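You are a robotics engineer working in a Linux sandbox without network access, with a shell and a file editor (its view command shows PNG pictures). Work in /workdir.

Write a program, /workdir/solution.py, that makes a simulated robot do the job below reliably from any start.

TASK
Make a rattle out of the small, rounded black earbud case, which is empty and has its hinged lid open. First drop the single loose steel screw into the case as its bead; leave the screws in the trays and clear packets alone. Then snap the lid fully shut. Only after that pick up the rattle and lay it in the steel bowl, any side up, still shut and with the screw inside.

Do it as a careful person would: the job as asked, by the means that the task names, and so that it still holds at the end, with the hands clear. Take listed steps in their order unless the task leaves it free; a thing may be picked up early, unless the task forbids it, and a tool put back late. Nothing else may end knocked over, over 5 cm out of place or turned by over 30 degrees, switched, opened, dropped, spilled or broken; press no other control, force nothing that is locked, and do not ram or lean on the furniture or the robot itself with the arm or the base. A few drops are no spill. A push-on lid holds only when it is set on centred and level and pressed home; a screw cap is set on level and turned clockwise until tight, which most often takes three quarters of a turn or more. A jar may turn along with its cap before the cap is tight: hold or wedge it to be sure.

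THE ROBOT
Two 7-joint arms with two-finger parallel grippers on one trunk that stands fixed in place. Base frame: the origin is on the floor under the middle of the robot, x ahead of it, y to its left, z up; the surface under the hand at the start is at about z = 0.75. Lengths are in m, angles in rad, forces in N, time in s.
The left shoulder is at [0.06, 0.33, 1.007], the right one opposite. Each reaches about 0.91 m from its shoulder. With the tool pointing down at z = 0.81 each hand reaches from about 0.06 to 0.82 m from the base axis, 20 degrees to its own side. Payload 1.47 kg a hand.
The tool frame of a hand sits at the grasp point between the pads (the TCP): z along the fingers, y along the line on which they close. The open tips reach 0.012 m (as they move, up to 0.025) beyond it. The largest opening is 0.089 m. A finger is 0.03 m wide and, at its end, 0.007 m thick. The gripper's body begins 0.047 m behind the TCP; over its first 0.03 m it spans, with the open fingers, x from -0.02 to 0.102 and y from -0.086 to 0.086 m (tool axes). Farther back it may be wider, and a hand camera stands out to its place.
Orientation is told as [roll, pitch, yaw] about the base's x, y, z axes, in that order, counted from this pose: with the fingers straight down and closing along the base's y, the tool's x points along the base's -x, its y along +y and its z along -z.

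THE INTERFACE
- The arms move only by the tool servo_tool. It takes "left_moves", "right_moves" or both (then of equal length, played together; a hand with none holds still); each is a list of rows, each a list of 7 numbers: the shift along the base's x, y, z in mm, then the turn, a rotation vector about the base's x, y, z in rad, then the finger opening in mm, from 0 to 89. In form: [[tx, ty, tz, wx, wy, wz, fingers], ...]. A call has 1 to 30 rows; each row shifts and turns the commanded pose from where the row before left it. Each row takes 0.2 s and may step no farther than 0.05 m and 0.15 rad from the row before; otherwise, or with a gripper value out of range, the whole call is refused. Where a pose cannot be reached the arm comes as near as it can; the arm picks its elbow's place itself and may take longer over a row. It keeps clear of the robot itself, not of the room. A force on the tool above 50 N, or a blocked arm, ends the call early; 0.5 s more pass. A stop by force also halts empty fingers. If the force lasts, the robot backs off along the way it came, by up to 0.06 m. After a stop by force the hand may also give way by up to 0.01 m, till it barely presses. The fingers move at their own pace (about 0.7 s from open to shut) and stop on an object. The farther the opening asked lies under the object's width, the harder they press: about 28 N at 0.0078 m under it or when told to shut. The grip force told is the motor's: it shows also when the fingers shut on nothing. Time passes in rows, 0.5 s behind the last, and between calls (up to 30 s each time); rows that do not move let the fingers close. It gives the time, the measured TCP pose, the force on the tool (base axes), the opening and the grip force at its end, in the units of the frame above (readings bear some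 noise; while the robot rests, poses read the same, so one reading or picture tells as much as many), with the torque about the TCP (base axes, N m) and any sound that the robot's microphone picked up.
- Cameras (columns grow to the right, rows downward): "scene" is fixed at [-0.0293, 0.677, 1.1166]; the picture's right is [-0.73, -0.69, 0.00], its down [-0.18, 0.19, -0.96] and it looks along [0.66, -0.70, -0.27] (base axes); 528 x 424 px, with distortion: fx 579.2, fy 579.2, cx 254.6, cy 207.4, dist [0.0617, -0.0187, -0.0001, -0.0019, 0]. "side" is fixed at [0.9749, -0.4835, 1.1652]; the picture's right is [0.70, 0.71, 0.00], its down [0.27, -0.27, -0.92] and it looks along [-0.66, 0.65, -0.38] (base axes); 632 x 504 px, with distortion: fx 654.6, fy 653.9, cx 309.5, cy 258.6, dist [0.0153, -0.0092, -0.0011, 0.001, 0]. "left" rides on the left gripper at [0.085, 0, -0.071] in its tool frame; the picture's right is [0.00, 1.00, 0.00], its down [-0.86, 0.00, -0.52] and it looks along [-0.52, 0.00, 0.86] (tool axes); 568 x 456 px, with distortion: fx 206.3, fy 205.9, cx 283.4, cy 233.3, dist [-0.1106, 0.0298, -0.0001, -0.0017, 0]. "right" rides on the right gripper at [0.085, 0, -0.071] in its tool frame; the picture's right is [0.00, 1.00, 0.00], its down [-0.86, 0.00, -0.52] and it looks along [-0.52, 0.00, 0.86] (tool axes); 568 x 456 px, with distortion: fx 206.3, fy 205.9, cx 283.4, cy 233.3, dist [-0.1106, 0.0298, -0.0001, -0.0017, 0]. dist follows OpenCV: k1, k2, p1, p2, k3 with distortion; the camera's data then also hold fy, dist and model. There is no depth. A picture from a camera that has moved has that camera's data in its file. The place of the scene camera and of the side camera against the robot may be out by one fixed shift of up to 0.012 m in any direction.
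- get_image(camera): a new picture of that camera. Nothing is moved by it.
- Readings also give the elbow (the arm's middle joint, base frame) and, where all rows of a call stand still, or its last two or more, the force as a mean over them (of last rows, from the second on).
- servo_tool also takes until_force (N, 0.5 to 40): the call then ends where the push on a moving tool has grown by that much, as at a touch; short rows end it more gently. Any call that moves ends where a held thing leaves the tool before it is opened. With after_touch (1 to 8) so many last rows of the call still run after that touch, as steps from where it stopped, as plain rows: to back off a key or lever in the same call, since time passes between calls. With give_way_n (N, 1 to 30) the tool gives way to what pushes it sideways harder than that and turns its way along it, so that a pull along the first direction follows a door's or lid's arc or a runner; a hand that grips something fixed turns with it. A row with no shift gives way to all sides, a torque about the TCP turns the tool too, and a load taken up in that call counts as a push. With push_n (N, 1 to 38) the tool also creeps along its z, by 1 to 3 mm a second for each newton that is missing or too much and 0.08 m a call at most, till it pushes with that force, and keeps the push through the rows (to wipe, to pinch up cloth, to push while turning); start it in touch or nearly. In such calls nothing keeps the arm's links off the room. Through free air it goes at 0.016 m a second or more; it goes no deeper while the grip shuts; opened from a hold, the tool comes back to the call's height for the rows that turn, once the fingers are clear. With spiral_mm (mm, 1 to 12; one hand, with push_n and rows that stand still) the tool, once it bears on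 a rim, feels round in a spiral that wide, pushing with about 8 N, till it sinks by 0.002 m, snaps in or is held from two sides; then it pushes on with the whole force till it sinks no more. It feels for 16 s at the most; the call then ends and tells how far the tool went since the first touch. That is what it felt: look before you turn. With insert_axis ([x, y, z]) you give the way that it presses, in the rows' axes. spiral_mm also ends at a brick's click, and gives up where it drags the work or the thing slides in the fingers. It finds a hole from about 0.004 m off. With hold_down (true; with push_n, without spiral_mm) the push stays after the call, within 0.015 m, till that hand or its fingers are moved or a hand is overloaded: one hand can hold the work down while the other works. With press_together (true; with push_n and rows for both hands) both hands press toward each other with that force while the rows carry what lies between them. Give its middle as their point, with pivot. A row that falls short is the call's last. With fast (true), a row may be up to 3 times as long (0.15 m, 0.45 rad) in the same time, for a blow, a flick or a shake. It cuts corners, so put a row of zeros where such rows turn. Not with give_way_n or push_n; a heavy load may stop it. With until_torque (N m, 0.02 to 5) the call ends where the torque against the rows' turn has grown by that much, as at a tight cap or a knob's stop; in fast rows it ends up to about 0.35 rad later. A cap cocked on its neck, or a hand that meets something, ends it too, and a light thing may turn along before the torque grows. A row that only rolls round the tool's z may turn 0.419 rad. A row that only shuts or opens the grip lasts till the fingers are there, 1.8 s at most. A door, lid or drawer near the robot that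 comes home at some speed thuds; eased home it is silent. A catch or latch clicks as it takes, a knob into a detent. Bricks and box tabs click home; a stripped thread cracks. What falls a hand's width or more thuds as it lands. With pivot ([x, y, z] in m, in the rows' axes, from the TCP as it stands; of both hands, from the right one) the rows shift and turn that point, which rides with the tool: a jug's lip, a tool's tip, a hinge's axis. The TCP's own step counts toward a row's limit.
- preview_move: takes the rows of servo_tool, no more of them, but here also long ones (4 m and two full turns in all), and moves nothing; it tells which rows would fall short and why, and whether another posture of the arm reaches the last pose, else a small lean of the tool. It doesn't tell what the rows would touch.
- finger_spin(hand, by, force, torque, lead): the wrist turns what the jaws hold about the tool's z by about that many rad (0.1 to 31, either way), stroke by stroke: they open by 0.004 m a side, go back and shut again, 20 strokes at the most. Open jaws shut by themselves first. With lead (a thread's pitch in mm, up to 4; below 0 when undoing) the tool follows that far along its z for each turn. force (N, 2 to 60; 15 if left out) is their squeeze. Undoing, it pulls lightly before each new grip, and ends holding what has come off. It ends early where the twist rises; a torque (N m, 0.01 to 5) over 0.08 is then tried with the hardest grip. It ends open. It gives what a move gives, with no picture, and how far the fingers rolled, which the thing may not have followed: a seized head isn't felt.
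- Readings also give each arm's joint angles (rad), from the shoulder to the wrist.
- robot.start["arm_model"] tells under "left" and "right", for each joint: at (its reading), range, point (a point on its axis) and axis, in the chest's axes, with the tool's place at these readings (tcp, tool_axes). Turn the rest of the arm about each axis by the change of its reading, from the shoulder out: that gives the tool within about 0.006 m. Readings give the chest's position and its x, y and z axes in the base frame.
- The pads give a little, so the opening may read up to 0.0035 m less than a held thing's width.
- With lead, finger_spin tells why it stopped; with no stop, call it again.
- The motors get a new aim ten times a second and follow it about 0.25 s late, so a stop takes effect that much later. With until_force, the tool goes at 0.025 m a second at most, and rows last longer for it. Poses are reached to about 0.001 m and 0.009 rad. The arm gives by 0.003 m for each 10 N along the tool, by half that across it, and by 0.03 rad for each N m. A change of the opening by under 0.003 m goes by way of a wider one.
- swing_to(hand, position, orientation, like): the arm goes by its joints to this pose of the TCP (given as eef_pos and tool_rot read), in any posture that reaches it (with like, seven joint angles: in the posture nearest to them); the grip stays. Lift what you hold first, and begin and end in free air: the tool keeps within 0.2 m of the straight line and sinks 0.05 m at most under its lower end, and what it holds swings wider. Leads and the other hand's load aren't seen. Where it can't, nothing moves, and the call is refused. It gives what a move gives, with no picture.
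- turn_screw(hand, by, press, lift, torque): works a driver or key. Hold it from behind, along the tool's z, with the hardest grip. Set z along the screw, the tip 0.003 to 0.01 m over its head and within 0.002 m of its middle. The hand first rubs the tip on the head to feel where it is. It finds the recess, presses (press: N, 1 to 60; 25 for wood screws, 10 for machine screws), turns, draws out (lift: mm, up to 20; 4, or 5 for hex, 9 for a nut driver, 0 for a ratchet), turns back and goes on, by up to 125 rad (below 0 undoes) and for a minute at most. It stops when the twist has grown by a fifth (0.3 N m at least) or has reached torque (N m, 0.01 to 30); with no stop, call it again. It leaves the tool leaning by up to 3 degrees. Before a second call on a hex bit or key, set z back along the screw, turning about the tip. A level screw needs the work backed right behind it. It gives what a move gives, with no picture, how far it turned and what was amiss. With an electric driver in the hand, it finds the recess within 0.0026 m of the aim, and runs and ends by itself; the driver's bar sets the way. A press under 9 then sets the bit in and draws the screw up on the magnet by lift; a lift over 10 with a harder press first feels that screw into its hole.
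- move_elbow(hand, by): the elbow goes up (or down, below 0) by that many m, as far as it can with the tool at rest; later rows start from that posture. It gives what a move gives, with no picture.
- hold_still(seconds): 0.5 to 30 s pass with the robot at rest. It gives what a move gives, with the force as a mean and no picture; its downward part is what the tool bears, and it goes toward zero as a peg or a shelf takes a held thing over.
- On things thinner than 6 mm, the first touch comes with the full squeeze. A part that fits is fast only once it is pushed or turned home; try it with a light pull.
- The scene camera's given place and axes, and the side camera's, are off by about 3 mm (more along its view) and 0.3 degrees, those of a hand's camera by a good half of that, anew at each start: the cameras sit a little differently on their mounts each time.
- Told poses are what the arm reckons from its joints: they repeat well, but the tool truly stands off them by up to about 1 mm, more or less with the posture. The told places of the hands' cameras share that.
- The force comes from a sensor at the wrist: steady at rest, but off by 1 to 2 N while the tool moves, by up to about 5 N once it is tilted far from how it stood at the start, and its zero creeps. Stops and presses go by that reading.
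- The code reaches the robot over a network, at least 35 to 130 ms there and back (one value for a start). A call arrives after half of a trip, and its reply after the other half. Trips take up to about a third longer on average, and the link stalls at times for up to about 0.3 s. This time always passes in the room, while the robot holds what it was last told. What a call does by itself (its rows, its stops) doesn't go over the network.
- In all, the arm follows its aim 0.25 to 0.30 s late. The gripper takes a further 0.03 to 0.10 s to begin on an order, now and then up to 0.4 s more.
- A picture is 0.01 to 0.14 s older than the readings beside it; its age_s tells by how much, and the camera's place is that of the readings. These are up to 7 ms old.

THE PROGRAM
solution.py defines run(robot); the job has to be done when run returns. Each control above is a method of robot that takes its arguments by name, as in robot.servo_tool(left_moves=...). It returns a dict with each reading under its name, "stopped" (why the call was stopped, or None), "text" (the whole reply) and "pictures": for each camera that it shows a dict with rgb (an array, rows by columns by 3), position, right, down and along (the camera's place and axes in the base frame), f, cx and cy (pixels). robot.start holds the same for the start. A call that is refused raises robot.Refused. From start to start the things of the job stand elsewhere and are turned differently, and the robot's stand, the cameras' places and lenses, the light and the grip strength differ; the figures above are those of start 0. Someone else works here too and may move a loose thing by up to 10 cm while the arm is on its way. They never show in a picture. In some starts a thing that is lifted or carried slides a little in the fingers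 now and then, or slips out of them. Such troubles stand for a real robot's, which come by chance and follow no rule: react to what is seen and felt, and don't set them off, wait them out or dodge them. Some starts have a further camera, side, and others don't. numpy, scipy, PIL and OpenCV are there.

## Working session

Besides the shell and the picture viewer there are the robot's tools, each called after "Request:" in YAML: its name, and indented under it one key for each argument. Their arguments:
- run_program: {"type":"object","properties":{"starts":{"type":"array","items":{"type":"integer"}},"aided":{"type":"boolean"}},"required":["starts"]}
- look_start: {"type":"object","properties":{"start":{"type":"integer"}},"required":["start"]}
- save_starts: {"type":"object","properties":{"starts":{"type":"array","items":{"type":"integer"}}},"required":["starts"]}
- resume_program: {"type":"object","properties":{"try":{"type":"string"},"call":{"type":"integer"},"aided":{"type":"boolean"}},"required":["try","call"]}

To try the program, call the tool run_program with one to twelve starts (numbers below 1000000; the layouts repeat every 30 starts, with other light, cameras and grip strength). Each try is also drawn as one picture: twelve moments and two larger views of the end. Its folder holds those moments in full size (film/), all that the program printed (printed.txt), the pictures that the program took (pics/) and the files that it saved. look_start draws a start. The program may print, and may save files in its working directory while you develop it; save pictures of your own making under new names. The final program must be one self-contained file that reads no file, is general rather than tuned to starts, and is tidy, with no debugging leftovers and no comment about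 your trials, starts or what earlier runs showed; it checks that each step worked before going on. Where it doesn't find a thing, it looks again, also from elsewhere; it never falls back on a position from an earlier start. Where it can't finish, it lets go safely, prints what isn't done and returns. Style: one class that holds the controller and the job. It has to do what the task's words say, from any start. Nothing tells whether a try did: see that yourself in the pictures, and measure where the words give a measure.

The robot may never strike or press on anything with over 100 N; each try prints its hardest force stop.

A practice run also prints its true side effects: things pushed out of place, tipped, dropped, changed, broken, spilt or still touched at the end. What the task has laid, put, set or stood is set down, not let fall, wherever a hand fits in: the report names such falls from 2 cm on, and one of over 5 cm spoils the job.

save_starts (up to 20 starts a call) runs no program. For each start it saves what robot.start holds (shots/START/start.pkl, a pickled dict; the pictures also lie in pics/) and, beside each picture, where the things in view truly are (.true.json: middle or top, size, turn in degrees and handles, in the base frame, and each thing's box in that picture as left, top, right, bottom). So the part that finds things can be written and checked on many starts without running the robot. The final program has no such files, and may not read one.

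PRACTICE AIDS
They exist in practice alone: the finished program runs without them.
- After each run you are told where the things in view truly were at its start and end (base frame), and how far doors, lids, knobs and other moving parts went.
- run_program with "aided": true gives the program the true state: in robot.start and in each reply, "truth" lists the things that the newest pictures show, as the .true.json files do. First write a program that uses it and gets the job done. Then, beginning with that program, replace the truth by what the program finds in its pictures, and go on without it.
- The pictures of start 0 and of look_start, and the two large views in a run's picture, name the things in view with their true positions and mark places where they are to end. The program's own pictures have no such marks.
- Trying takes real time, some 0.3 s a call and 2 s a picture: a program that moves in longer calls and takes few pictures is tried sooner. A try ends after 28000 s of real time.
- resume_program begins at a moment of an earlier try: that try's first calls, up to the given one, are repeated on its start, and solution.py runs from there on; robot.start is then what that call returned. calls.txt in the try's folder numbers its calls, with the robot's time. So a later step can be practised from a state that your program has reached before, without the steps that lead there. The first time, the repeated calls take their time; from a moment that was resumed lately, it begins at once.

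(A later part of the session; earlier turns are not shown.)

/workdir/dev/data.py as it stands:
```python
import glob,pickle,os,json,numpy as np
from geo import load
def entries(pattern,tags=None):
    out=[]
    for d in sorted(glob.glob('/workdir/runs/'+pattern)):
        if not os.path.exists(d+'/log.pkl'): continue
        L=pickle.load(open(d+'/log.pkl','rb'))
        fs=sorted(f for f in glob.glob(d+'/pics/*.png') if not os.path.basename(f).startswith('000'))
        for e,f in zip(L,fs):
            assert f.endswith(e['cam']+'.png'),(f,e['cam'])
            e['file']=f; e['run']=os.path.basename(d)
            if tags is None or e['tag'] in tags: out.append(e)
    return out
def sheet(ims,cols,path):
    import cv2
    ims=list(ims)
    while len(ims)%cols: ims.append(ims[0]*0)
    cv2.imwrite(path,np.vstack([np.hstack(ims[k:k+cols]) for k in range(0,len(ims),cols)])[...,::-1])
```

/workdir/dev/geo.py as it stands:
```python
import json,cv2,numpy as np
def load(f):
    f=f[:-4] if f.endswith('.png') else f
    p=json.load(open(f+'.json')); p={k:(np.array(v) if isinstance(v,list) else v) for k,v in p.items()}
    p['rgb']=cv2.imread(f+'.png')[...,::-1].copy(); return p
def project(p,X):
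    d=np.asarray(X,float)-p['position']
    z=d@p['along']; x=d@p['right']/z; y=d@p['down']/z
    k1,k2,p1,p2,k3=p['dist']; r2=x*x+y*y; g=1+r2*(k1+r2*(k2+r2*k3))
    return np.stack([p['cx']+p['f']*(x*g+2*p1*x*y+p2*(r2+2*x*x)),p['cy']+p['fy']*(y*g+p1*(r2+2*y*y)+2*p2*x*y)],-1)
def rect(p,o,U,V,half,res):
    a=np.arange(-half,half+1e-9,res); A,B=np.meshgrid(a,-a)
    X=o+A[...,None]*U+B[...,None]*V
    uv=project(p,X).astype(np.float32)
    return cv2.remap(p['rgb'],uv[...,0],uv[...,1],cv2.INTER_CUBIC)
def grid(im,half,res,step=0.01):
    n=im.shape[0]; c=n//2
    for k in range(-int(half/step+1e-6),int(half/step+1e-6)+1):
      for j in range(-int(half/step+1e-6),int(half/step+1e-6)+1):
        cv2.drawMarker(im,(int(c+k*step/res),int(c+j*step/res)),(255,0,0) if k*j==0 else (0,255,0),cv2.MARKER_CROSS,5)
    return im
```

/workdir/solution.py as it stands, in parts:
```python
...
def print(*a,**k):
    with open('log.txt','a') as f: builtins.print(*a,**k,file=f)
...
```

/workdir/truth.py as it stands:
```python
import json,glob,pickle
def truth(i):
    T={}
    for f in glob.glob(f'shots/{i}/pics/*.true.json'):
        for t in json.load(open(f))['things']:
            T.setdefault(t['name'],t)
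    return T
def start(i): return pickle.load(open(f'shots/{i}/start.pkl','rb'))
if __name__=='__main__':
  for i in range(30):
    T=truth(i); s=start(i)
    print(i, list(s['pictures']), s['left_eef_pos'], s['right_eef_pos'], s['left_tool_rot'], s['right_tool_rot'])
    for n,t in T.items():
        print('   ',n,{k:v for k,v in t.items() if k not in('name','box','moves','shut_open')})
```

View /workdir/pics/m.png

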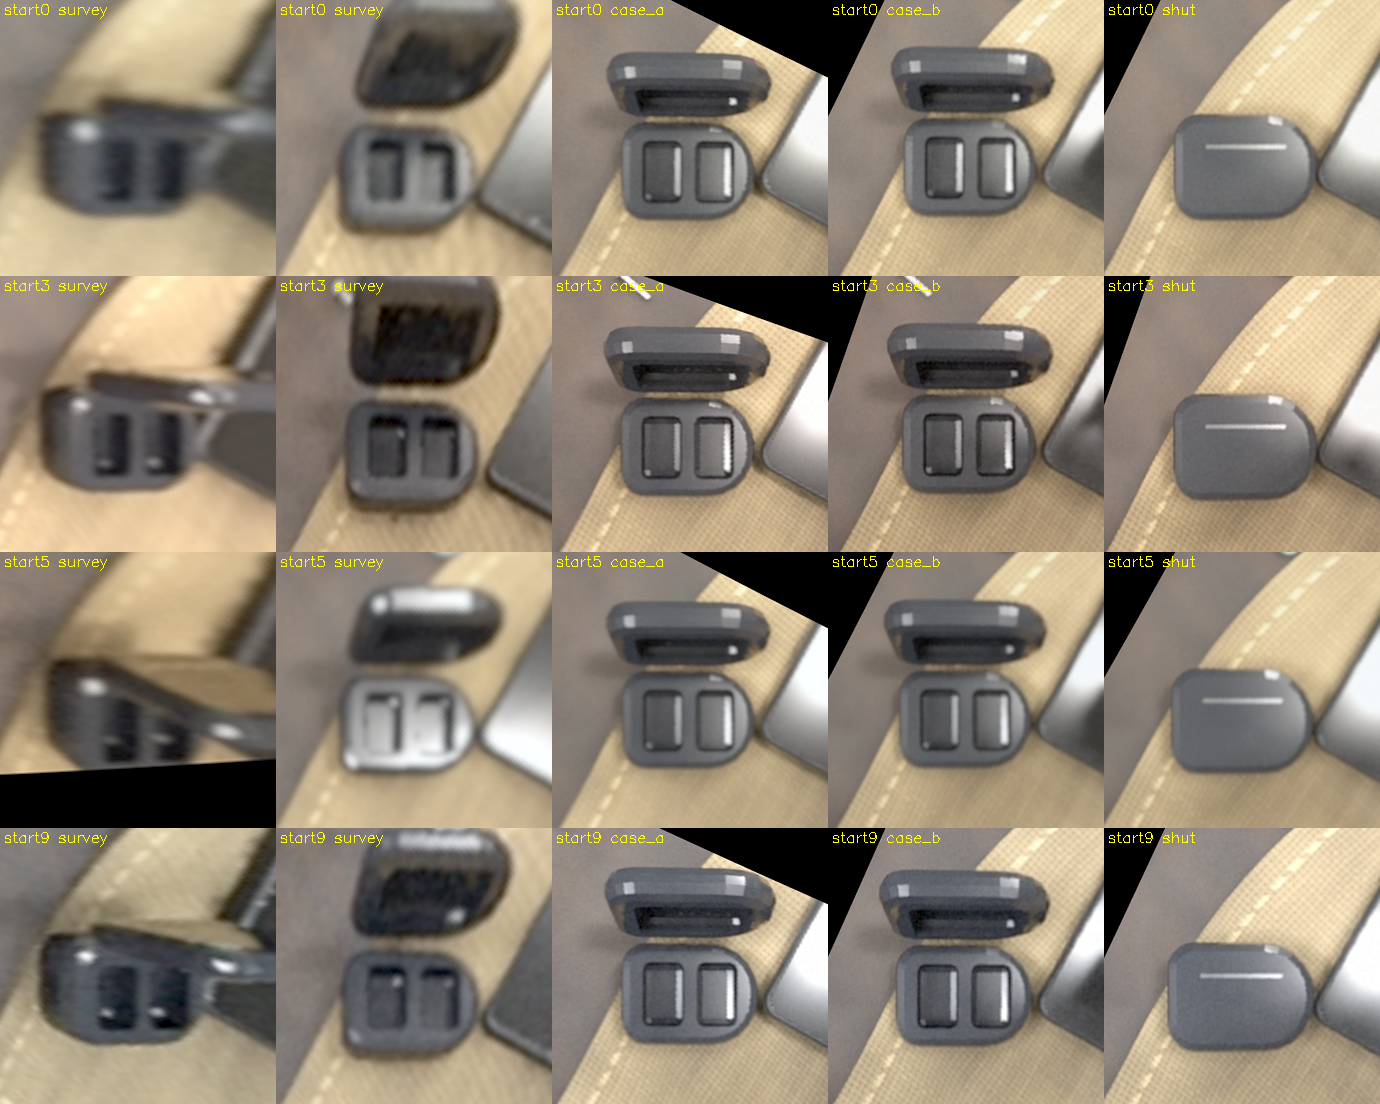

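```bash
cd /workdir && python - <<'E'
import sys; sys.path.insert(0,'dev')
from data import *
from geo import *
for e in entries('00[56]*',['drop_hover','dropped']):
    if e['run'][4:] in('start6','start13'): continue
    t=e['T']['earbud case']; s=e['T']['screw']; a=np.radians(t['yaw'])
    U=np.array([np.cos(a),np.sin(a),0]); V=np.array([-U[1],U[0],0])
    d=np.array(s['centre'])-t['centre']
    print(e['run'],e['tag'],np.round([d@U*1000,d@V*1000,d[2]*1000],1),'yaw',(s['yaw']-t['yaw']+180)%360-180,'tilt',s['tilt'],s['size'],s['foot_top_z'])
E
```

```text
005_start0 drop_hover [-11.4  -0.8  66. ] yaw 91.0 tilt 33 [0.018, 0.006, 0.005] [0.822, 0.83]
005_start0 dropped [-11.4  -2.2   1. ] yaw 108.0 tilt 6 [0.018, 0.006, 0.005] [0.758, 0.765]
006_start10 drop_hover [-10.6   1.3  66. ] yaw -89.0 tilt 21 [0.018, 0.006, 0.005] [0.822, 0.83]
006_start10 dropped [-10.6   1.3   2. ] yaw -80.0 tilt 118 [0.018, 0.006, 0.005] [0.757, 0.766]
006_start11 drop_hover [-9.1  1.2 67. ] yaw 91.0 tilt 22 [0.018, 0.006, 0.005] [0.822, 0.831]
006_start11 dropped [-9.4 -3.   1. ] yaw 64.0 tilt 88 [0.018, 0.006, 0.005] [0.758, 0.765]
006_start12 drop_hover [-10.8  -3.   67. ] yaw 91.0 tilt 35 [0.018, 0.006, 0.005] [0.823, 0.832]
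006_start12 dropped [-12.9  -3.6   1. ] yaw 106.0 tilt 6 [0.018, 0.006, 0.005] [0.758, 0.765]
006_start2 drop_hover [-10.6  -0.2  68. ] yaw -87.0 tilt 5 [0.018, 0.006, 0.005] [0.824, 0.831]
006_start2 dropped [-7.   1.8  1. ] yaw -78.0 tilt 122 [0.018, 0.006, 0.005] [0.757, 0.766]
006_start3 drop_hover [-11.4  -0.8  66. ] yaw 91.0 tilt 24 [0.018, 0.006, 0.005] [0.822, 0.83]
006_start3 dropped [-10.1  -3.7   1. ] yaw 92.0 tilt 5 [0.018, 0.006, 0.005] [0.758, 0.765]
006_start4 drop_hover [-11.8   4.2   1. ] yaw -66.0 tilt 4 [0.018, 0.006, 0.005] [0.758, 0.765]
006_start5 drop_hover [-11.3   0.6  66. ] yaw -89.0 tilt 26 [0.018, 0.006, 0.005] [0.822, 0.83]
006_start5 dropped [-11.9   2.7   2. ] yaw -88.0 tilt 118 [0.018, 0.006, 0.005] [0.757, 0.766]
006_start7 drop_hover [-9.9  0.5 68. ] yaw 90.0 tilt 9 [0.018, 0.006, 0.005] [0.824, 0.832]
006_start7 dropped [-7.7  1.1  1. ] yaw 100.0 tilt 6 [0.018, 0.006, 0.005] [0.758, 0.765]
006_start8 drop_hover [-142.4   38.6   -8. ] yaw -33.0 tilt 5 [0.018, 0.006, 0.005] [0.749, 0.755]
006_start8 drop_hover [-11.3   0.6  66. ] yaw -89.0 tilt 5 [0.018, 0.006, 0.005] [0.823, 0.83]
006_start8 dropped [ 75.1 -40.   67. ] yaw -27.0 tilt 4 [0.018, 0.006, 0.005] [0.823, 0.83]
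006_start9 drop_hover [-9.8  1.9 67. ] yaw -89.0 tilt 33 [0.018, 0.006, 0.005] [0.823, 0.831]
006_start9 dropped [-7.7  2.5  1. ] yaw -104.0 tilt 62 [0.018, 0.006, 0.005] [0.757, 0.766]
```

```bash
cd /workdir && python - <<'E'
from truth import *
import numpy as np
np.set_printoptions(precision=3,suppress=True,linewidth=200)
for i in range(0,30,3):
    s=start(i)
    for h in ('left','right'):
        p=s['pictures'][h]
        print(i,h[0],np.array(p['position'])-s[h+'_eef_pos'],np.array(p['along']),p['f'],p['cx'],p['cy'],np.array(p['dist']),p['rgb'].shape,np.array(s[h+'_eef_pos']))
print(start(0)['arm_model']['left'].keys() if isinstance(start(0)['arm_model']['left'],dict) else start(0)['arm_model']['left'])
print([ (j['range']) for j in start(0)['arm_model']['left']['joints']] if 'joints' in start(0)['arm_model']['left'] else '')
print([ (j['range']) for j in start(0)['arm_model']['right']['joints']] if 'joints' in start(0)['arm_model']['left'] else '')
print(start(0).keys())
E
```

```text
0 l [-0.085 -0.     0.071] [ 0.518 -0.    -0.856] 206.3 283.4 233.3 [-0.111  0.03  -0.    -0.002  0.   ] (456, 568, 3) [0.371 0.125 1.082]
0 r [-0.085  0.     0.071] [ 0.518  0.001 -0.856] 206.3 283.4 233.3 [-0.111  0.03  -0.    -0.002  0.   ] (456, 568, 3) [ 0.403 -0.227  1.073]
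3 l [-0.086 -0.001  0.071] [ 0.517 -0.001 -0.856] 206.3 283.4 233.3 [-0.111  0.03  -0.    -0.002  0.   ] (456, 568, 3) [0.443 0.136 1.037]
3 r [-0.085 -0.     0.071] [ 0.516  0.    -0.856] 206.3 283.4 233.3 [-0.111  0.03  -0.    -0.002  0.   ] (456, 568, 3) [ 0.415 -0.203  1.014]
6 l [-0.085  0.001  0.071] [ 0.517  0.001 -0.856] 206.3 283.4 233.3 [-0.111  0.03  -0.    -0.002  0.   ] (456, 568, 3) [0.386 0.068 1.078]
6 r [-0.085 -0.     0.071] [ 0.517  0.001 -0.856] 206.3 283.4 233.3 [-0.111  0.03  -0.    -0.002  0.   ] (456, 568, 3) [ 0.474 -0.432  1.005]
9 l [-0.086  0.     0.071] [ 0.518 -0.001 -0.856] 206.3 283.4 233.3 [-0.111  0.03  -0.    -0.002  0.   ] (456, 568, 3) [0.445 0.126 1.049]
9 r [-0.085  0.001  0.071] [ 0.518 -0.002 -0.855] 206.3 283.4 233.3 [-0.111  0.03  -0.    -0.002  0.   ] (456, 568, 3) [ 0.399 -0.235  1.046]
12 l [-0.085 -0.     0.071] [ 0.517 -0.002 -0.856] 206.3 283.4 233.3 [-0.111  0.03  -0.    -0.002  0.   ] (456, 568, 3) [0.43  0.172 1.078]
12 r [-0.085  0.     0.071] [ 0.518 -0.003 -0.856] 206.3 283.4 233.3 [-0.111  0.03  -0.    -0.002  0.   ] (456, 568, 3) [ 0.407 -0.221  1.067]
15 l [-0.085  0.     0.071] [ 0.518 -0.002 -0.855] 206.3 283.4 233.3 [-0.111  0.03  -0.    -0.002  0.   ] (456, 568, 3) [0.381 0.094 1.062]
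15 r [-0.085 -0.     0.071] [ 0.518 -0.001 -0.855] 206.3 283.4 233.3 [-0.111  0.03  -0.    -0.002  0.   ] (456, 568, 3) [ 0.566 -0.324  0.984]
18 l [-0.085 -0.     0.071] [ 0.517 -0.    -0.856] 206.3 283.4 233.3 [-0.111  0.03  -0.    -0.002  0.   ] (456, 568, 3) [0.448 0.116 1.022]
18 r [-0.085 -0.     0.071] [ 0.516  0.002 -0.857] 206.3 283.4 233.3 [-0.111  0.03  -0.    -0.002  0.   ] (456, 568, 3) [ 0.427 -0.292  1.011]
21 l [-0.086  0.001  0.072] [ 0.517 -0.002 -0.856] 206.3 283.4 233.3 [-0.111  0.03  -0.    -0.002  0.   ] (456, 568, 3) [0.446 0.125 1.012]
21 r [-0.085 -0.     0.071] [ 0.517 -0.002 -0.856] 206.3 283.4 233.3 [-0.111  0.03  -0.    -0.002  0.   ] (456, 568, 3) [ 0.391 -0.246  1.073]
24 l [-0.085  0.001  0.071] [ 0.518 -0.001 -0.855] 206.3 283.4 233.3 [-0.111  0.03  -0.    -0.002  0.   ] (456, 568, 3) [0.433 0.163 1.02 ]
24 r [-0.085  0.     0.071] [ 0.518 -0.001 -0.855] 206.3 283.4 233.3 [-0.111  0.03  -0.    -0.002  0.   ] (456, 568, 3) [ 0.599 -0.291  0.986]
27 l [-0.085 -0.     0.071] [ 0.518 -0.001 -0.855] 206.3 283.4 233.3 [-0.111  0.03  -0.    -0.002  0.   ] (456, 568, 3) [0.446 0.122 0.993]
27 r [-0.085  0.     0.071] [ 0.518 -0.002 -0.856] 206.3 283.4 233.3 [-0.111  0.03  -0.    -0.002  0.   ] (456, 568, 3) [ 0.425 -0.182  1.032]
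dict_keys(['at', 'range', 'point', 'axis', 'slides', 'tcp', 'tool_axes'])


dict_keys(['stopped', 'text', 'clock', 'left_eef_pos', 'left_tool_rot', 'left_wrist_force', 'left_ft_torque', 'left_finger_gap', 'left_grip_force', 'left_joint angles', 'left_elbow', 'right_eef_pos', 'right_tool_rot', 'right_wrist_force', 'right_ft_torque', 'right_finger_gap', 'right_grip_force', 'right_joint angles', 'right_elbow', 'chest position', 'chest axes', 'pictures', 'arm_model'])
```

```bash
cd /workdir && python -c "
from truth import *
for h in ('left','right'): print(start(0)['arm_model'][h]['range'])" && cat > dev/see.py <<'E'
import math, cv2, numpy as np
from types import SimpleNamespace
from scipy import ndimage
TABLE=0.75; CASE_TOP=0.767; BOWL_RIM=0.796
def heading(a): return np.array([math.cos(a),math.sin(a)])
def top_view(picture, centre, z, half, step):
    nx,ny=(np.broadcast_to(half,2)/step).round().astype(int)
    x,y=np.meshgrid(centre[0]+step*np.arange(-nx,nx+1),centre[1]+step*np.arange(-ny,ny+1))
    ray=np.dstack([x,y,np.full_like(x,z)])-picture['position']
    depth=np.maximum(ray@picture['along'],1e-3)
    a,b=ray@picture['right']/depth,ray@picture['down']/depth
    k1,k2,p1,p2,k3=picture['dist']; r2=np.minimum(a*a+b*b,9.)
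    g=1+r2*(k1+r2*(k2+r2*k3))
    col=picture['cx']+picture['f']*(a*g+2*p1*a*b+p2*(r2+2*a*a))
    row=picture['cy']+picture['fy']*(b*g+p1*(r2+2*b*b)+2*p2*a*b)
    h,w=picture['rgb'].shape[:2]
    seen=(col>1)&(col<w-2)&(row>1)&(row<h-2)&(b<0.07)
    img=cv2.remap(picture['rgb'].astype(np.float32),col.astype(np.float32),row.astype(np.float32),cv2.INTER_CUBIC,borderMode=cv2.BORDER_REPLICATE)
    return np.log(np.maximum(img,0)+20),seen
def blur(a,s): return cv2.GaussianBlur(a,(0,0),s)
def outline(u0,u1,v,r0,r1=None):
    r1=r0 if r1 is None else r1
    pts=[]
    corners=[(u1-r1,v-r1,r1),(u0+r0,v-r0,r0),(u0+r0,r0-v,r0),(u1-r1,r1-v,r1)]
    for k,(cu,cv,r) in enumerate(corners):
        for a in np.linspace(k,k+1,9)*math.pi/2: pts.append((cu+r*math.cos(a),cv+r*math.sin(a)))
    return line(pts+pts[:1])
def line(pts):
    pts=np.array(pts,float); s=np.r_[0,np.cumsum(np.linalg.norm(np.diff(pts,axis=0),axis=1))]
    t=np.arange(0,s[-1],0.5); z=np.interp(t,s,pts[:,0])+1j*np.interp(t,s,pts[:,1])
    d=np.diff(z); return np.c_[(z[1:]+z[:-1])/2000,-(d/abs(d))**2]
def edges(img,step,soft=0.0006,m0=0.025):
    s=blur(img,max(0.6,soft/step))
    g=(cv2.Sobel(s,-1,1,0)+1j*cv2.Sobel(s,-1,0,1))/8*(0.001/step)
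    f=(g*g).mean(2); f=f/(abs(f)+m0**2)
    return blur(np.dstack([f.real,f.imag]).astype(np.float32),0.8)
def match(picture,model,centre,half,step,turns,m0=0.025):
    reach=int(max(abs(p[:,0]).max() for z,p in model)/step)+2
    half=(np.broadcast_to(half,2)/step).round()*step
    total=sum(len(p) for z,p in model)
    fields=[]
    for z,p in model:
        img,seen=top_view(picture,centre,z,half+reach*step,step)
        fields.append(edges(img,step,m0=m0)*seen[...,None])
    best=None
    for a in turns:
        sc=0; e=np.exp(1j*a)
        for (z,p),f in zip(model,fields):
            q=p[:,0]*e/step; n=p[:,1]*e*e/total
            k=np.zeros((2*reach+1,2*reach+1),complex)
            np.add.at(k,(q.imag.round().astype(int)+reach,q.real.round().astype(int)+reach),n)
            sc=sc+cv2.matchTemplate(f,np.dstack([k.real,k.imag]).astype(np.float32),cv2.TM_CCORR)
        if best is None: best=sc; turn=np.full(sc.shape,a)
        else: turn[sc>best]=a; best=np.maximum(best,sc)
    return best,turn,np.array(centre)-half
def peaks(score,turn,corner,step,n=4,apart=0.015):
    top=(score==ndimage.maximum_filter(score,2*int(apart/step)+1))&(score>0)
    r,c=np.nonzero(top); o=np.argsort(-score[r,c])[:n]
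    return [SimpleNamespace(xy=corner+step*np.array([c[i],r[i]]),turn=turn[r[i],c[i]],score=float(score[r[i],c[i]])) for i in o]
BODY=outline(-27.5,27,20,8,19)
WELLS=np.vstack([outline(-18.7,-3,12.7,2),outline(3,18.7,12.7,2)])
OPEN=[(CASE_TOP,np.vstack([BODY,WELLS]))]
BOWL=[(BOWL_RIM,outline(-59.5,59.5,59.5,59.5))]
E
cat > dev/t1.py <<'E'
import sys,time; sys.path.insert(0,'dev')
from data import *; from geo import load; from see import *
for e in entries('00[56]*',['survey']):
    if e['cam']=='scene': continue
    p=load(e['file']); T=e['T']; t0=time.time()
    c=(0.5,0.2 if e['cam']=='left' else -0.15)
    s=''
    for name,model,turns in (('earbud case',OPEN,np.radians(np.arange(0,360,7.5))),('steel bowl',BOWL,[0])):
        P=peaks(*match(p,model,c,(0.2,0.33),0.00125,turns),0.00125,3)
        s+=' | '+' '.join('%.2f%s'%(q.score,'*%.0f,%.0f'%(1000*np.linalg.norm(q.xy-T[name]['centre'][:2]),(np.degrees(q.turn)-T[name]['yaw']+180)%360-180) if np.linalg.norm(q.xy-T[name]['centre'][:2])<0.015 else '') for q in P)
    print(e['run'],e['cam'][0],s,T['steel bowl']['centre'][:2],'%.1fs'%(time.time()-t0))
E
python dev/t1.py
```

```text
[[-3.05433, 3.05433], [-2.02458, 2.05949], [-3.05433, 3.05433], [-0.05236, 3.15905], [-3.05433, 3.05433], [-1.65806, 3.10669], [-3.05433, 3.05433]]
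[[-3.05433, 3.05433], [-2.02458, 2.05949], [-3.05433, 3.05433], [-0.05236, 3.15905], [-3.05433, 3.05433], [-1.65806, 3.10669], [-3.05433, 3.05433]]
005_start0 l  | 0.30 0.26*13,177 0.24 | 0.33*3,-149 0.24 0.21 [0.59, 0.33] 0.8s
005_start0 r  | 0.26*10,87 0.25 0.23 | 0.23 0.19 0.18 [0.59, 0.33] 0.8s
006_start10 l  | 0.33 0.31 0.23 | 0.67*6,-100 0.29 0.22 [0.482, 0.086] 0.8s
006_start10 r  | 0.61*3,-3 0.36 0.34 | 0.81*5,-100 0.36 0.36 [0.482, 0.086] 0.8s
006_start11 l  | 0.55*3,-3 0.26 0.24 | 0.64*1,17 0.29 0.21 [0.506, 0.234] 0.8s
006_start11 r  | 0.70*2,-3 0.25 0.24 | 0.24 0.24 0.18 [0.506, 0.234] 0.8s
006_start12 l  | 0.55*3,-3 0.24 0.24 | 0.67*3,-16 0.23 0.21 [0.489, 0.241] 0.8s
006_start12 r  | 0.71*1,-3 0.25 0.24 | 0.24 0.23 0.19 [0.489, 0.241] 0.8s
006_start13 l  | 0.31 0.27 0.24 | 0.78*2,-106 0.34 0.20 [0.402, 0.052] 0.8s
006_start13 r  | 0.64*3,4 0.36 0.33 | 0.68*3,-106 0.30 0.29 [0.402, 0.052] 0.8s
006_start2 l  | 0.55*4,-3 0.29 0.23 | 0.68*2,146 0.27 0.25 [0.482, 0.218] 0.8s
006_start2 r  | 0.71*2,-3 0.27 0.24 | 0.27 0.23 0.19 [0.482, 0.218] 0.8s
006_start3 l  | 0.61*1,-3 0.28 0.24 | 0.67*3,106 0.30 0.22 [0.439, 0.16] 0.8s
006_start3 r  | 0.71*1,-3 0.29 0.25 | 0.38*6,106 0.27 0.24 [0.439, 0.16] 0.8s
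006_start4 l  | 0.57*3,-3 0.25 0.23 | 0.74*2,-179 0.28 0.20 [0.431, 0.157] 0.8s
006_start4 r  | 0.70*1,-3 0.26 0.24 | 0.36*3,-179 0.26 0.23 [0.431, 0.157] 0.8s
006_start5 l  | 0.31 0.28 0.24 | 0.64*3,86 0.18 0.18 [0.445, 0.21] 0.8s
006_start5 r  | 0.54*7,-3 0.38 0.31 | 0.31 0.29 0.26 [0.445, 0.21] 0.8s
006_start6 l  | 0.23 0.23 0.21 | 0.44*5,26 0.22 0.21 [0.554, 0.101] 0.8s
006_start6 r  | 0.66*4,-3 0.26 0.24 | 0.48*6,26 0.29 0.26 [0.554, 0.101] 0.8s
006_start7 l  | 0.56*7,-3 0.36 0.31 | 0.74*3,-126 0.29 0.24 [0.501, 0.288] 0.8s
006_start7 r  | 0.70*1,-3 0.39 0.36 | 0.23 0.21 0.21 [0.501, 0.288] 0.8s
006_start8 l  | 0.35 0.27 0.23 | 0.67*2,-140 0.19 0.18 [0.453, 0.189] 0.8s
006_start8 r  | 0.63*1,-3 0.36 0.32 | 0.30 0.28 0.26 [0.453, 0.189] 0.8s
006_start9 l  | 0.54*4,-3 0.25 0.24 | 0.43*2,71 0.25 0.21 [0.552, 0.264] 0.8s
006_start9 r  | 0.67*1,-3 0.25 0.24 | 0.23 0.20 0.19 [0.552, 0.264] 0.8s
```

```bash
cd /workdir && cat >> dev/see.py <<'E'
LID=line([(-18,35.3),(18,35.3)])
OPEN2=OPEN+[(CASE_TOP+0.042,LID)]
SHUT=[(CASE_TOP+0.002,outline(-28,28,21,8,20))]
def fit(p,model,xy,half=0.02,step=0.0005):
    a=peaks(*match(p,model,xy,half,0.001,np.radians(np.arange(0,360,6))),0.001,1)
    if not a: return SimpleNamespace(xy=xy,turn=0,score=0)
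    a=a[0]
    return peaks(*match(p,model,a.xy,0.003,step,a.turn+np.radians(np.arange(-6,6.1,1))),step,1)[0]
E
cat > dev/t2.py <<'E'
import sys,time; sys.path.insert(0,'dev')
from data import *; from geo import load; from see import *
for e in entries('00[56]*',['case_a','case_b','shut','final']):
    if e['cam']=='scene' or e['run'][4:] in('start6','start13','start8'): continue
    p=load(e['file']); T=e['T']['earbud case']; t0=time.time()
    c=np.array(T['centre'][:2]); s=''
    for name,model in (('open',OPEN),('open2',OPEN2),('wells',[(CASE_TOP,WELLS)]),('shut',SHUT)):
        q=fit(p,model,c+[0.004,-0.003])
        flip=peaks(*match(p,model,q.xy,0.003,0.0005,q.turn+np.pi+np.radians(np.arange(-3,3.1,1))),0.0005,1)[0]
        s+=' | %s %.2f/%.2f %5.1f %5.1f %4.0f'%(name,q.score,flip.score,*(1000*(q.xy-c)),(np.degrees(q.turn)-T['yaw']+180)%360-180)
    print(e['run'][9:].rjust(2),e['tag'].ljust(6),s)
E
python dev/t2.py
```

```text
 0 case_a  | open 0.81/0.65  -1.5  -1.0    0 | open2 0.82/0.57  -1.5  -1.0    0 | wells 0.87/0.87  -1.5  -0.5    0 | shut 0.70/0.66  -3.0   2.0   -5
 0 case_b  | open 0.80/0.62   1.5  -1.5    0 | open2 0.81/0.55   1.5  -1.5    0 | wells 0.87/0.87   1.0  -1.5    0 | shut 0.68/0.58   4.0  -1.5    1
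 0 shut    | open 0.41/0.32   2.0   1.0    4 | open2 0.37/0.28   2.0   0.5    3 | wells 0.35/0.35  -7.5  -0.5  179 | shut 0.88/0.67   1.5  -0.5    1
 0 final   | open 0.48/0.40   0.0  -3.0    0 | open2 0.51/0.43  -0.5  -3.0    0 | wells 0.34/0.34  22.5   1.0  -92 | shut 0.83/0.72  -1.0  -1.0   -2
10 case_a  | open 0.87/0.68   2.5   2.0   -1 | open2 0.85/0.60   2.5   2.0   -1 | wells 0.85/0.85   2.0   1.5    0 | shut 0.73/0.66   1.5   3.0   -7
10 case_b  | open 0.86/0.66  -1.5   2.5   -1 | open2 0.83/0.59  -1.0   2.5   -1 | wells 0.84/0.84  -1.5   2.5   -1 | shut 0.73/0.70  -1.5   4.0   -5
10 shut    | open 0.42/0.30  -2.0  -1.5    0 | open2 0.38/0.27  -2.0  -1.5    0 | wells 0.35/0.36 -10.5   1.5 -180 | shut 0.86/0.63  -1.0   2.0    3
10 final   | open 0.45/0.38  -3.5  -0.0   -1 | open2 0.49/0.40  -3.5  -0.0   -1 | wells 0.35/0.35  20.0  18.0  -89 | shut 0.82/0.68  -3.0  -1.0    0
11 case_a  | open 0.85/0.67  -1.0  -1.5    0 | open2 0.85/0.60  -1.0  -1.5    0 | wells 0.86/0.86  -1.5  -1.5    0 | shut 0.72/0.68  -2.5   1.0   -4
11 case_b  | open 0.85/0.64   2.0  -0.5    0 | open2 0.84/0.57   2.5  -0.5    0 | wells 0.88/0.88   2.0  -0.5    0 | shut 0.71/0.65   1.5   1.5   -5
11 shut    | open 0.41/0.30   3.5   0.5    2 | open2 0.36/0.28   3.0   0.5    2 | wells 0.32/0.32  13.0 -10.0 -116 | shut 0.90/0.66   3.0  -0.5    2
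11 final   | open 0.45/0.38  -2.0  -1.0   -1 | open2 0.49/0.40  -2.0  -1.0   -1 | wells 0.38/0.37  18.5  16.0   90 | shut 0.81/0.71  -2.0   0.5    0
12 case_a  | open 0.88/0.69   2.0   1.0    0 | open2 0.85/0.61   2.0   1.0   -1 | wells 0.86/0.86   1.5   1.0    0 | shut 0.72/0.65   0.5   3.5   -5
12 case_b  | open 0.86/0.65   0.0   1.0    0 | open2 0.85/0.58   0.0   1.0   -1 | wells 0.87/0.86  -0.5   1.0    0 | shut 0.72/0.66  -1.0   3.0   -5
12 shut    | open 0.40/0.28   0.0  -2.5   -1 | open2 0.35/0.25   0.0  -2.5   -1 | wells 0.36/0.36  -8.5   0.5 -180 | shut 0.89/0.65   0.5   0.5    1
12 final   | open 0.41/0.35  -0.5  -4.0    1 | open2 0.45/0.38  -0.5  -4.0    1 | wells 0.33/0.33  20.0  14.0  -88 | shut 0.83/0.70  -0.5  -4.5    0
 2 case_a  | open 0.84/0.68   0.5  -0.5   -1 | open2 0.84/0.60   0.5  -0.0    0 | wells 0.89/0.89   0.5  -0.0    0 | shut 0.70/0.67  -1.0   2.5   -3
 2 case_b  | open 0.84/0.65   1.0  -0.5    0 | open2 0.84/0.57   1.0  -0.5   -1 | wells 0.89/0.89   1.0  -0.5    0 | shut 0.69/0.64   0.0   2.0   -5
 2 shut    | open 0.40/0.29  -1.0  -1.5    0 | open2 0.35/0.26   1.5   1.5    1 | wells 0.28/0.28  11.0  -9.0 -114 | shut 0.89/0.63   1.0   0.5    1
 2 final   | open 0.43/0.37  -2.0   1.5    0 | open2 0.46/0.39  -2.0   1.5    0 | wells 0.32/0.31  21.0  -1.5  -90 | shut 0.82/0.71  -2.0   3.5    0
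 3 case_a  | open 0.82/0.67  -1.5  -0.5    0 | open2 0.83/0.59  -1.5  -0.5    0 | wells 0.88/0.88  -2.0  -0.5    0 | shut 0.71/0.67  -3.0   2.0   -4
 3 case_b  | open 0.83/0.65   0.5  -1.5    0 | open2 0.83/0.57   1.0  -1.0    0 | wells 0.88/0.88   0.5  -1.0    0 | shut 0.70/0.66   0.0   1.0   -2
 3 shut    | open 0.36/0.27  -1.5  -2.5   -6 | open2 0.32/0.25   0.5  -0.5    0 | wells 0.30/0.30  12.0  -7.5   88 | shut 0.89/0.61   0.5  -1.5    2
 3 final   | open 0.49/0.39  -1.0  -4.0   -1 | open2 0.51/0.40  -1.0  -4.0   -1 | wells 0.35/0.35  -9.5   4.0   -1 | shut 0.86/0.62   0.5  -1.5    0
 4 case_a  | open 0.87/0.68   1.0   2.0    0 | open2 0.85/0.61   1.0   2.0    0 | wells 0.86/0.85   1.0   2.0    0 | shut 0.72/0.67   0.0   4.0   -5
 4 case_b  | open 0.86/0.66  -0.5   1.5    0 | open2 0.84/0.59  -0.5   1.5   -1 | wells 0.86/0.86  -1.0   1.5    0 | shut 0.73/0.67  -1.5   3.5   -4
 4 shut    | open 0.43/0.30  -2.5  -1.0    0 | open2 0.39/0.27  -2.5  -1.0    0 | wells 0.35/0.35 -12.0   2.0    0 | shut 0.88/0.64  -0.5   1.0    2
 4 final   | open 0.43/0.34  -3.0  -1.5   -1 | open2 0.46/0.36  -3.0  -1.5   -1 | wells 0.40/0.39 -10.5   3.5    0 | shut 0.78/0.62  -4.0   0.5   -5
 5 case_a  | open 0.78/0.63  -0.5   0.0    0 | open2 0.79/0.56  -0.5   0.0    0 | wells 0.84/0.84  -0.5   0.0    0 | shut 0.68/0.65  -2.5   3.0   -3
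 5 case_b  | open 0.76/0.59  -0.5   0.0    0 | open2 0.78/0.53  -0.5   0.0    0 | wells 0.84/0.84  -0.5   0.0    0 | shut 0.66/0.65  -1.5   3.0 -180
 5 shut    | open 0.45/0.34  -2.0  -2.0    0 | open2 0.39/0.29   0.5   1.0    5 | wells 0.34/0.34  -9.0  -1.0 -180 | shut 0.84/0.69   0.0  -0.5    1
 5 final   | open 0.48/0.38  -1.0  -3.5   -1 | open2 0.50/0.40  -1.0  -3.5    0 | wells 0.35/0.35  24.0  12.5   81 | shut 0.84/0.67  -1.5  -1.5   -5
 7 case_a  | open 0.87/0.67  -1.0  -0.0   -1 | open2 0.86/0.60  -1.0   0.5   -1 | wells 0.86/0.86  -1.5  -0.0    0 | shut 0.72/0.66  -2.0   2.5   -5
 7 case_b  | open 0.86/0.66   0.0  -1.0    0 | open2 0.85/0.59   0.0  -1.0    0 | wells 0.88/0.88  -0.5  -1.0    0 | shut 0.70/0.64  -1.0   1.0   -5
 7 shut    | open 0.41/0.29  -1.0  -4.0   -1 | open2 0.36/0.26  -1.0  -4.0   -1 | wells 0.34/0.34  -9.5  -1.0  179 | shut 0.89/0.60   0.0  -1.0    2
 7 final   | open 0.42/0.35   0.5  -2.5    0 | open2 0.45/0.39   0.5  -2.5    0 | wells 0.32/0.32  18.5  18.0   93 | shut 0.83/0.71   0.5  -3.5   -2
 9 case_a  | open 0.88/0.68   0.5   0.5   -1 | open2 0.85/0.61   0.5   0.5   -1 | wells 0.86/0.86   0.5   0.5    0 | shut 0.72/0.67  -1.0   3.0   -5
 9 case_b  | open 0.86/0.67  -0.5   0.5   -1 | open2 0.84/0.60  -0.5   0.5   -1 | wells 0.87/0.86  -1.0   0.5    0 | shut 0.70/0.63  -1.5   2.5   -5
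 9 shut    | open 0.43/0.32  -1.0  -2.5   -1 | open2 0.38/0.28  -1.0  -2.5   -1 | wells 0.32/0.31  11.0  -9.5 -114 | shut 0.89/0.65  -0.5  -0.0    1
 9 final   | open 0.44/0.37  -3.5  -2.0   -1 | open2 0.47/0.39  -3.5  -2.0   -1 | wells 0.33/0.32  15.5  17.5  -90 | shut 0.84/0.68  -4.0   0.0    0
```

```bash
cd /workdir && cat >> dev/see.py <<'E'
def shift(a,d):
    return cv2.warpAffine(a,np.float32([[1,0,-d[0]],[0,1,-d[1]]]),a.shape[::-1],borderMode=cv2.BORDER_REPLICATE)
def bars(gray,step,turns):
    mm=0.001/step
    y,x=np.mgrid[-6*mm:6*mm+.01,-6*mm:6*mm+.01]/mm
    best=np.zeros_like(gray); turn=np.zeros_like(gray)
    for a in turns:
        t=heading(a); n=heading(a+math.pi/2)
        k=np.exp(-((x*t[0]+y*t[1])/2.8)**4-((x*n[0]+y*n[1])/1.0)**2)
        seg=cv2.filter2D(gray,-1,(k/k.sum()).astype(np.float32))
        ridge=seg-np.maximum(shift(seg,4*mm*n),shift(seg,-4*mm*n))
        parts=np.array([shift(ridge,s*mm*t) for s in (-6,0,6)])
        beyond=np.maximum(shift(ridge,14*mm*t),shift(ridge,-14*mm*t))
        sc=(parts.min(0)+parts.mean(0))/2-np.maximum(beyond,0)
        sc=np.minimum(sc,3*parts.min(0))
        turn[sc>best]=a; best=np.maximum(best,sc)
    return best,turn
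def screws(p,centre,half,step,n=4):
    half=(np.broadcast_to(half,2)/step).round()*step
    img,seen=top_view(p,centre,TABLE+0.003,half,step)
    gray=img[...,2].copy()
    sc,turn=bars(gray,step,np.radians(np.arange(0,180,10)))
    mm=0.001/step
    g8=np.uint8(np.clip((blur(gray,0.7*mm)-3)*95,0,255))
    rough=abs(g8.astype(np.float32)-cv2.medianBlur(g8,int(6*mm)*2+1))/95
    r=int(28*mm); y,x=np.mgrid[-r:r+1,-r:r+1]/mm; ring=((np.hypot(x,y)>12)&(np.hypot(x,y)<28)).astype(np.float32)
    rough=cv2.filter2D(rough,-1,ring/ring.sum())
    seen=cv2.erode(np.uint8(seen),np.ones((int(18*mm),)*2,np.uint8))
    P=peaks(sc/(rough+0.02)*seen,turn,np.array(centre)-half,step,n)
    for q in P:
        c,r=((q.xy-centre+half)/step).round().astype(int); q.c=sc[r,c]; q.r=rough[r,c]; q.bg=np.exp(np.median(img[max(0,r-10):r+10,max(0,c-10):c+10].reshape(-1,3),0))-20
    return P
E
cat > dev/t3.py <<'E'
import sys,time; sys.path.insert(0,'dev'); sys.path.insert(0,'.')
from data import *; from geo import load; from see import *
from truth import truth
L=[(e['run'],e['cam'],e['file'],e['T']) for e in entries('00[56]*',['survey']) if e['cam']!='scene']
L+=[(str(i),h,f'shots/{i}/pics/000_{h}.png',truth(i)) for i in range(14,30) for h in('left','right')]
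for run,cam,f,T in L:
    p=load(f); t0=time.time()
    c=np.array((0.5,0.2 if cam=='left' else -0.15))
    P=screws(p,c,(0.22,0.33),0.001,3); name='screw'
    s=' '.join(('%4.1f(%.2f/%.3f)%s'%(q.score,q.c,q.r,'*%.0f,%.0f'%(1000*np.linalg.norm(q.xy-T[name]['centre'][:2]),(np.degrees(q.turn)-T[name]['yaw']+90)%180-90) if np.linalg.norm(q.xy-T[name]['centre'][:2])<0.015 else '')).ljust(23) for q in P)
    print(run[-7:],cam[0],s,T[name]['centre'][:2])
E
python dev/t3.py
```

```text
_start0 l 11.5(0.34/0.010)*2,-3    5.3(0.22/0.022)         3.6(0.18/0.030)        [0.532, 0.034]
_start0 r 17.5(0.52/0.010)*2,-3    5.1(0.23/0.026)         4.1(0.19/0.026)        [0.532, 0.034]
start10 l 11.9(0.32/0.007)*4,1     6.6(0.26/0.019)         5.6(0.27/0.028)        [0.46, -0.059]
start10 r 22.6(0.68/0.010)*2,1     8.3(0.62/0.054)         8.1(0.76/0.075)        [0.46, -0.059]
start11 l 16.5(0.54/0.013)*1,2     5.2(0.21/0.021)         4.9(0.20/0.020)        [0.405, 0.152]
start11 r 25.3(0.69/0.007)*2,-8    3.2(0.17/0.034)         2.9(0.14/0.030)        [0.405, 0.152]
start12 l 22.0(0.68/0.011)*2,-2    6.7(0.26/0.020)         6.1(0.23/0.018)        [0.386, 0.097]
start12 r 21.5(0.66/0.011)*1,-2    4.7(0.28/0.041)         3.4(0.48/0.120)        [0.386, 0.097]
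start13 l  9.7(0.45/0.026)         8.6(0.53/0.041)         7.6(0.38/0.030)        [0.331, -0.21]
start13 r 19.5(0.60/0.011)*1,2     9.7(0.48/0.030)         9.3(0.62/0.046)        [0.331, -0.21]
_start2 l 20.8(0.86/0.021)*2,-8    6.7(0.32/0.029)         5.8(0.27/0.027)        [0.379, 0.029]
_start2 r 22.1(0.68/0.011)*1,2     4.4(0.29/0.046)         4.3(0.69/0.140)        [0.379, 0.029]
_start3 l  5.8(0.24/0.021)         4.9(0.16/0.013)         4.3(0.14/0.012)        [0.58, 0.004]
_start3 r  9.0(0.90/0.080)         6.7(0.40/0.039)         6.5(0.43/0.047)        [0.58, 0.004]
_start4 l 29.9(0.85/0.008)*1,5     6.6(0.27/0.021)         5.5(0.23/0.022)        [0.442, 0.001]
_start4 r 19.1(0.59/0.011)*1,5     9.7(0.99/0.082)         7.9(0.63/0.060)        [0.442, 0.001]
_start5 l 21.6(0.65/0.010)*3,-2    5.4(0.23/0.022)         4.7(0.25/0.033)        [0.35, 0.082]
_start5 r 28.8(0.77/0.007)*5,8     6.3(0.37/0.039)         5.2(0.35/0.047)        [0.35, 0.082]
_start6 l  7.8(0.35/0.025)         4.0(0.19/0.027)         4.0(0.26/0.047)        [0.394, -0.306]
_start6 r 13.7(0.39/0.008)*2,-5    6.7(0.44/0.046)         6.4(0.49/0.056)        [0.394, -0.306]
_start7 l 21.4(0.63/0.009)*4,3     7.8(0.34/0.023)         7.2(0.34/0.027)        [0.465, 0.048]
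_start7 r 24.2(0.69/0.009)*1,-7    7.7(0.71/0.072)         5.3(0.58/0.091)        [0.465, 0.048]
_start8 l 22.4(0.72/0.012)*1,0     4.8(0.24/0.031)         4.7(0.53/0.093)        [0.418, -0.042]
_start8 r 29.8(0.83/0.008)*1,0     8.7(0.79/0.071)         5.5(1.09/0.177)        [0.418, -0.042]
_start9 l  5.8(0.32/0.035)         5.7(0.41/0.051)         5.1(0.34/0.046)        [0.441, -0.189]
_start9 r 12.0(0.40/0.014)*1,0     3.6(0.36/0.079)         3.6(0.32/0.070)        [0.441, -0.189]
14 l 14.0(0.40/0.009)*0,7     9.6(0.59/0.041)         8.4(0.42/0.030)        [0.37, -0.014]
14 r 20.8(0.73/0.015)*3,-3    6.0(0.48/0.060)         4.3(0.24/0.036)        [0.37, -0.014]
15 l 21.1(0.97/0.026)*3,4     4.6(0.21/0.026)         3.4(0.19/0.036)        [0.381, 0.053]
15 r  6.5(0.66/0.083)         4.7(0.34/0.052)         3.9(0.35/0.069)        [0.381, 0.053]
16 l  2.3(0.11/0.027)         2.1(0.18/0.066)         2.0(0.18/0.069)        [0.614, -0.022]
16 r 18.8(0.75/0.020)*1,7     5.1(0.30/0.039)         3.2(0.16/0.029)        [0.614, -0.022]
17 l 10.1(0.77/0.056)*3,-2    6.0(0.44/0.053)         4.7(0.21/0.024)        [0.383, 0.22]
17 r  6.9(0.35/0.031)         5.6(0.25/0.024)         4.4(0.24/0.033)        [0.383, 0.22]
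18 l  6.7(0.43/0.044)         6.6(0.35/0.032)         6.0(0.29/0.028)        [0.41, -0.134]
18 r 30.3(0.84/0.008)*6,0     7.0(0.35/0.030)         4.3(0.20/0.026)        [0.41, -0.134]
19 l 14.9(0.56/0.018)*1,2     7.8(0.44/0.037)         5.0(0.21/0.021)        [0.416, 0.08]
19 r  6.2(0.59/0.076)         5.9(0.74/0.105)         5.2(0.60/0.095)        [0.416, 0.08]
20 l 12.9(0.39/0.010)*2,-2    5.6(0.25/0.024)         5.4(0.22/0.020)        [0.574, 0.039]
20 r 20.0(0.65/0.013)*2,-2    5.8(0.51/0.068)         4.6(0.50/0.089)        [0.574, 0.039]
21 l  8.6(0.39/0.026)         6.7(0.42/0.043)         6.5(0.24/0.016)        [0.391, -0.136]
21 r 30.5(0.91/0.010)*2,-1    5.5(0.54/0.079)         4.5(0.32/0.051)        [0.391, -0.136]
22 l 23.2(0.96/0.022)*4,1     7.5(0.62/0.063)         7.3(0.41/0.036)        [0.561, 0.021]
22 r 17.1(0.50/0.009)*1,1     3.3(0.18/0.036)         2.4(0.23/0.073)        [0.561, 0.021]
23 l 25.8(0.86/0.013)*1,-4    5.2(0.25/0.028)         4.9(0.19/0.018)        [0.364, 0.206]
23 r  6.7(0.53/0.059)         3.7(0.35/0.076)         3.6(0.34/0.074)        [0.364, 0.206]
24 l 17.7(0.63/0.015)*3,0     6.6(0.28/0.022)         6.2(0.35/0.036)        [0.409, 0.035]
24 r  4.9(0.37/0.055)         4.3(0.57/0.110)         4.2(0.45/0.087)        [0.409, 0.035]
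25 l 19.9(0.60/0.010)*3,2     5.5(0.38/0.049)         5.0(0.17/0.014)        [0.4, 0.044]
25 r 16.1(0.58/0.016)*3,2     4.9(0.24/0.029)         4.1(0.35/0.064)        [0.4, 0.044]
26 l 11.4(0.31/0.007)*3,-5    3.9(0.15/0.020)         2.9(0.24/0.063)        [0.54, -0.033]
26 r 20.8(0.62/0.010)*3,-5    5.3(0.27/0.032)         3.3(0.18/0.036)        [0.54, -0.033]
27 l  4.9(0.18/0.017)         3.6(0.31/0.066)         2.4(0.14/0.036)        [0.587, 0.026]
27 r  6.7(0.47/0.051)         6.2(0.42/0.047)         5.8(0.36/0.041)        [0.587, 0.026]
28 l 11.5(0.33/0.009)*0,-6    6.1(0.35/0.036)         5.3(0.21/0.020)        [0.522, 0.189]
28 r  6.2(0.56/0.071)         3.5(0.25/0.053)         3.2(0.39/0.103)        [0.522, 0.189]
29 l 10.1(0.30/0.010)*1,4     4.4(0.18/0.021)         3.5(0.16/0.026)        [0.467, 0.059]
29 r  6.9(0.61/0.069)         5.2(0.17/0.012)*2,4     5.0(0.37/0.053)        [0.467, 0.059]
```

```bash
cd /workdir && cat > dev/t4.py <<'E'
import sys,time; sys.path.insert(0,'dev'); sys.path.insert(0,'.')
from data import *; from geo import load,rect; from see import *
from truth import truth
L=[(e['run'],e['cam'],e['file'],e['T']) for e in entries('00[56]*',['survey']) if e['cam']!='scene']
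L+=[(str(i),h,f'shots/{i}/pics/000_{h}.png',truth(i)) for i in range(14,30) for h in('left','right')]
F=[]
for run,cam,f,T in L:
    p=load(f)
    c=np.array((0.5,0.2 if cam=='left' else -0.15))
    for q in screws(p,c,(0.22,0.33),0.001,3):
        if np.linalg.norm(q.xy-T['screw']['centre'][:2])>0.015:
            im=rect(p,np.r_[q.xy,0.753],np.array([0,1.,0]),np.array([-1.,0,0]),0.04,0.0005)
            cv2.putText(im,'%s %.1f'%(run[-2:],q.score),(3,14),0,.5,(255,255,0),1); cv2.circle(im,(80,80),26,(0,255,0),1)
            F.append((q.score,im))
F.sort(key=lambda a:-a[0])
sheet([f[1] for f in F[:40]],8,'pics/m.png')
E
python dev/t4.py
```

```text
(no output)
```

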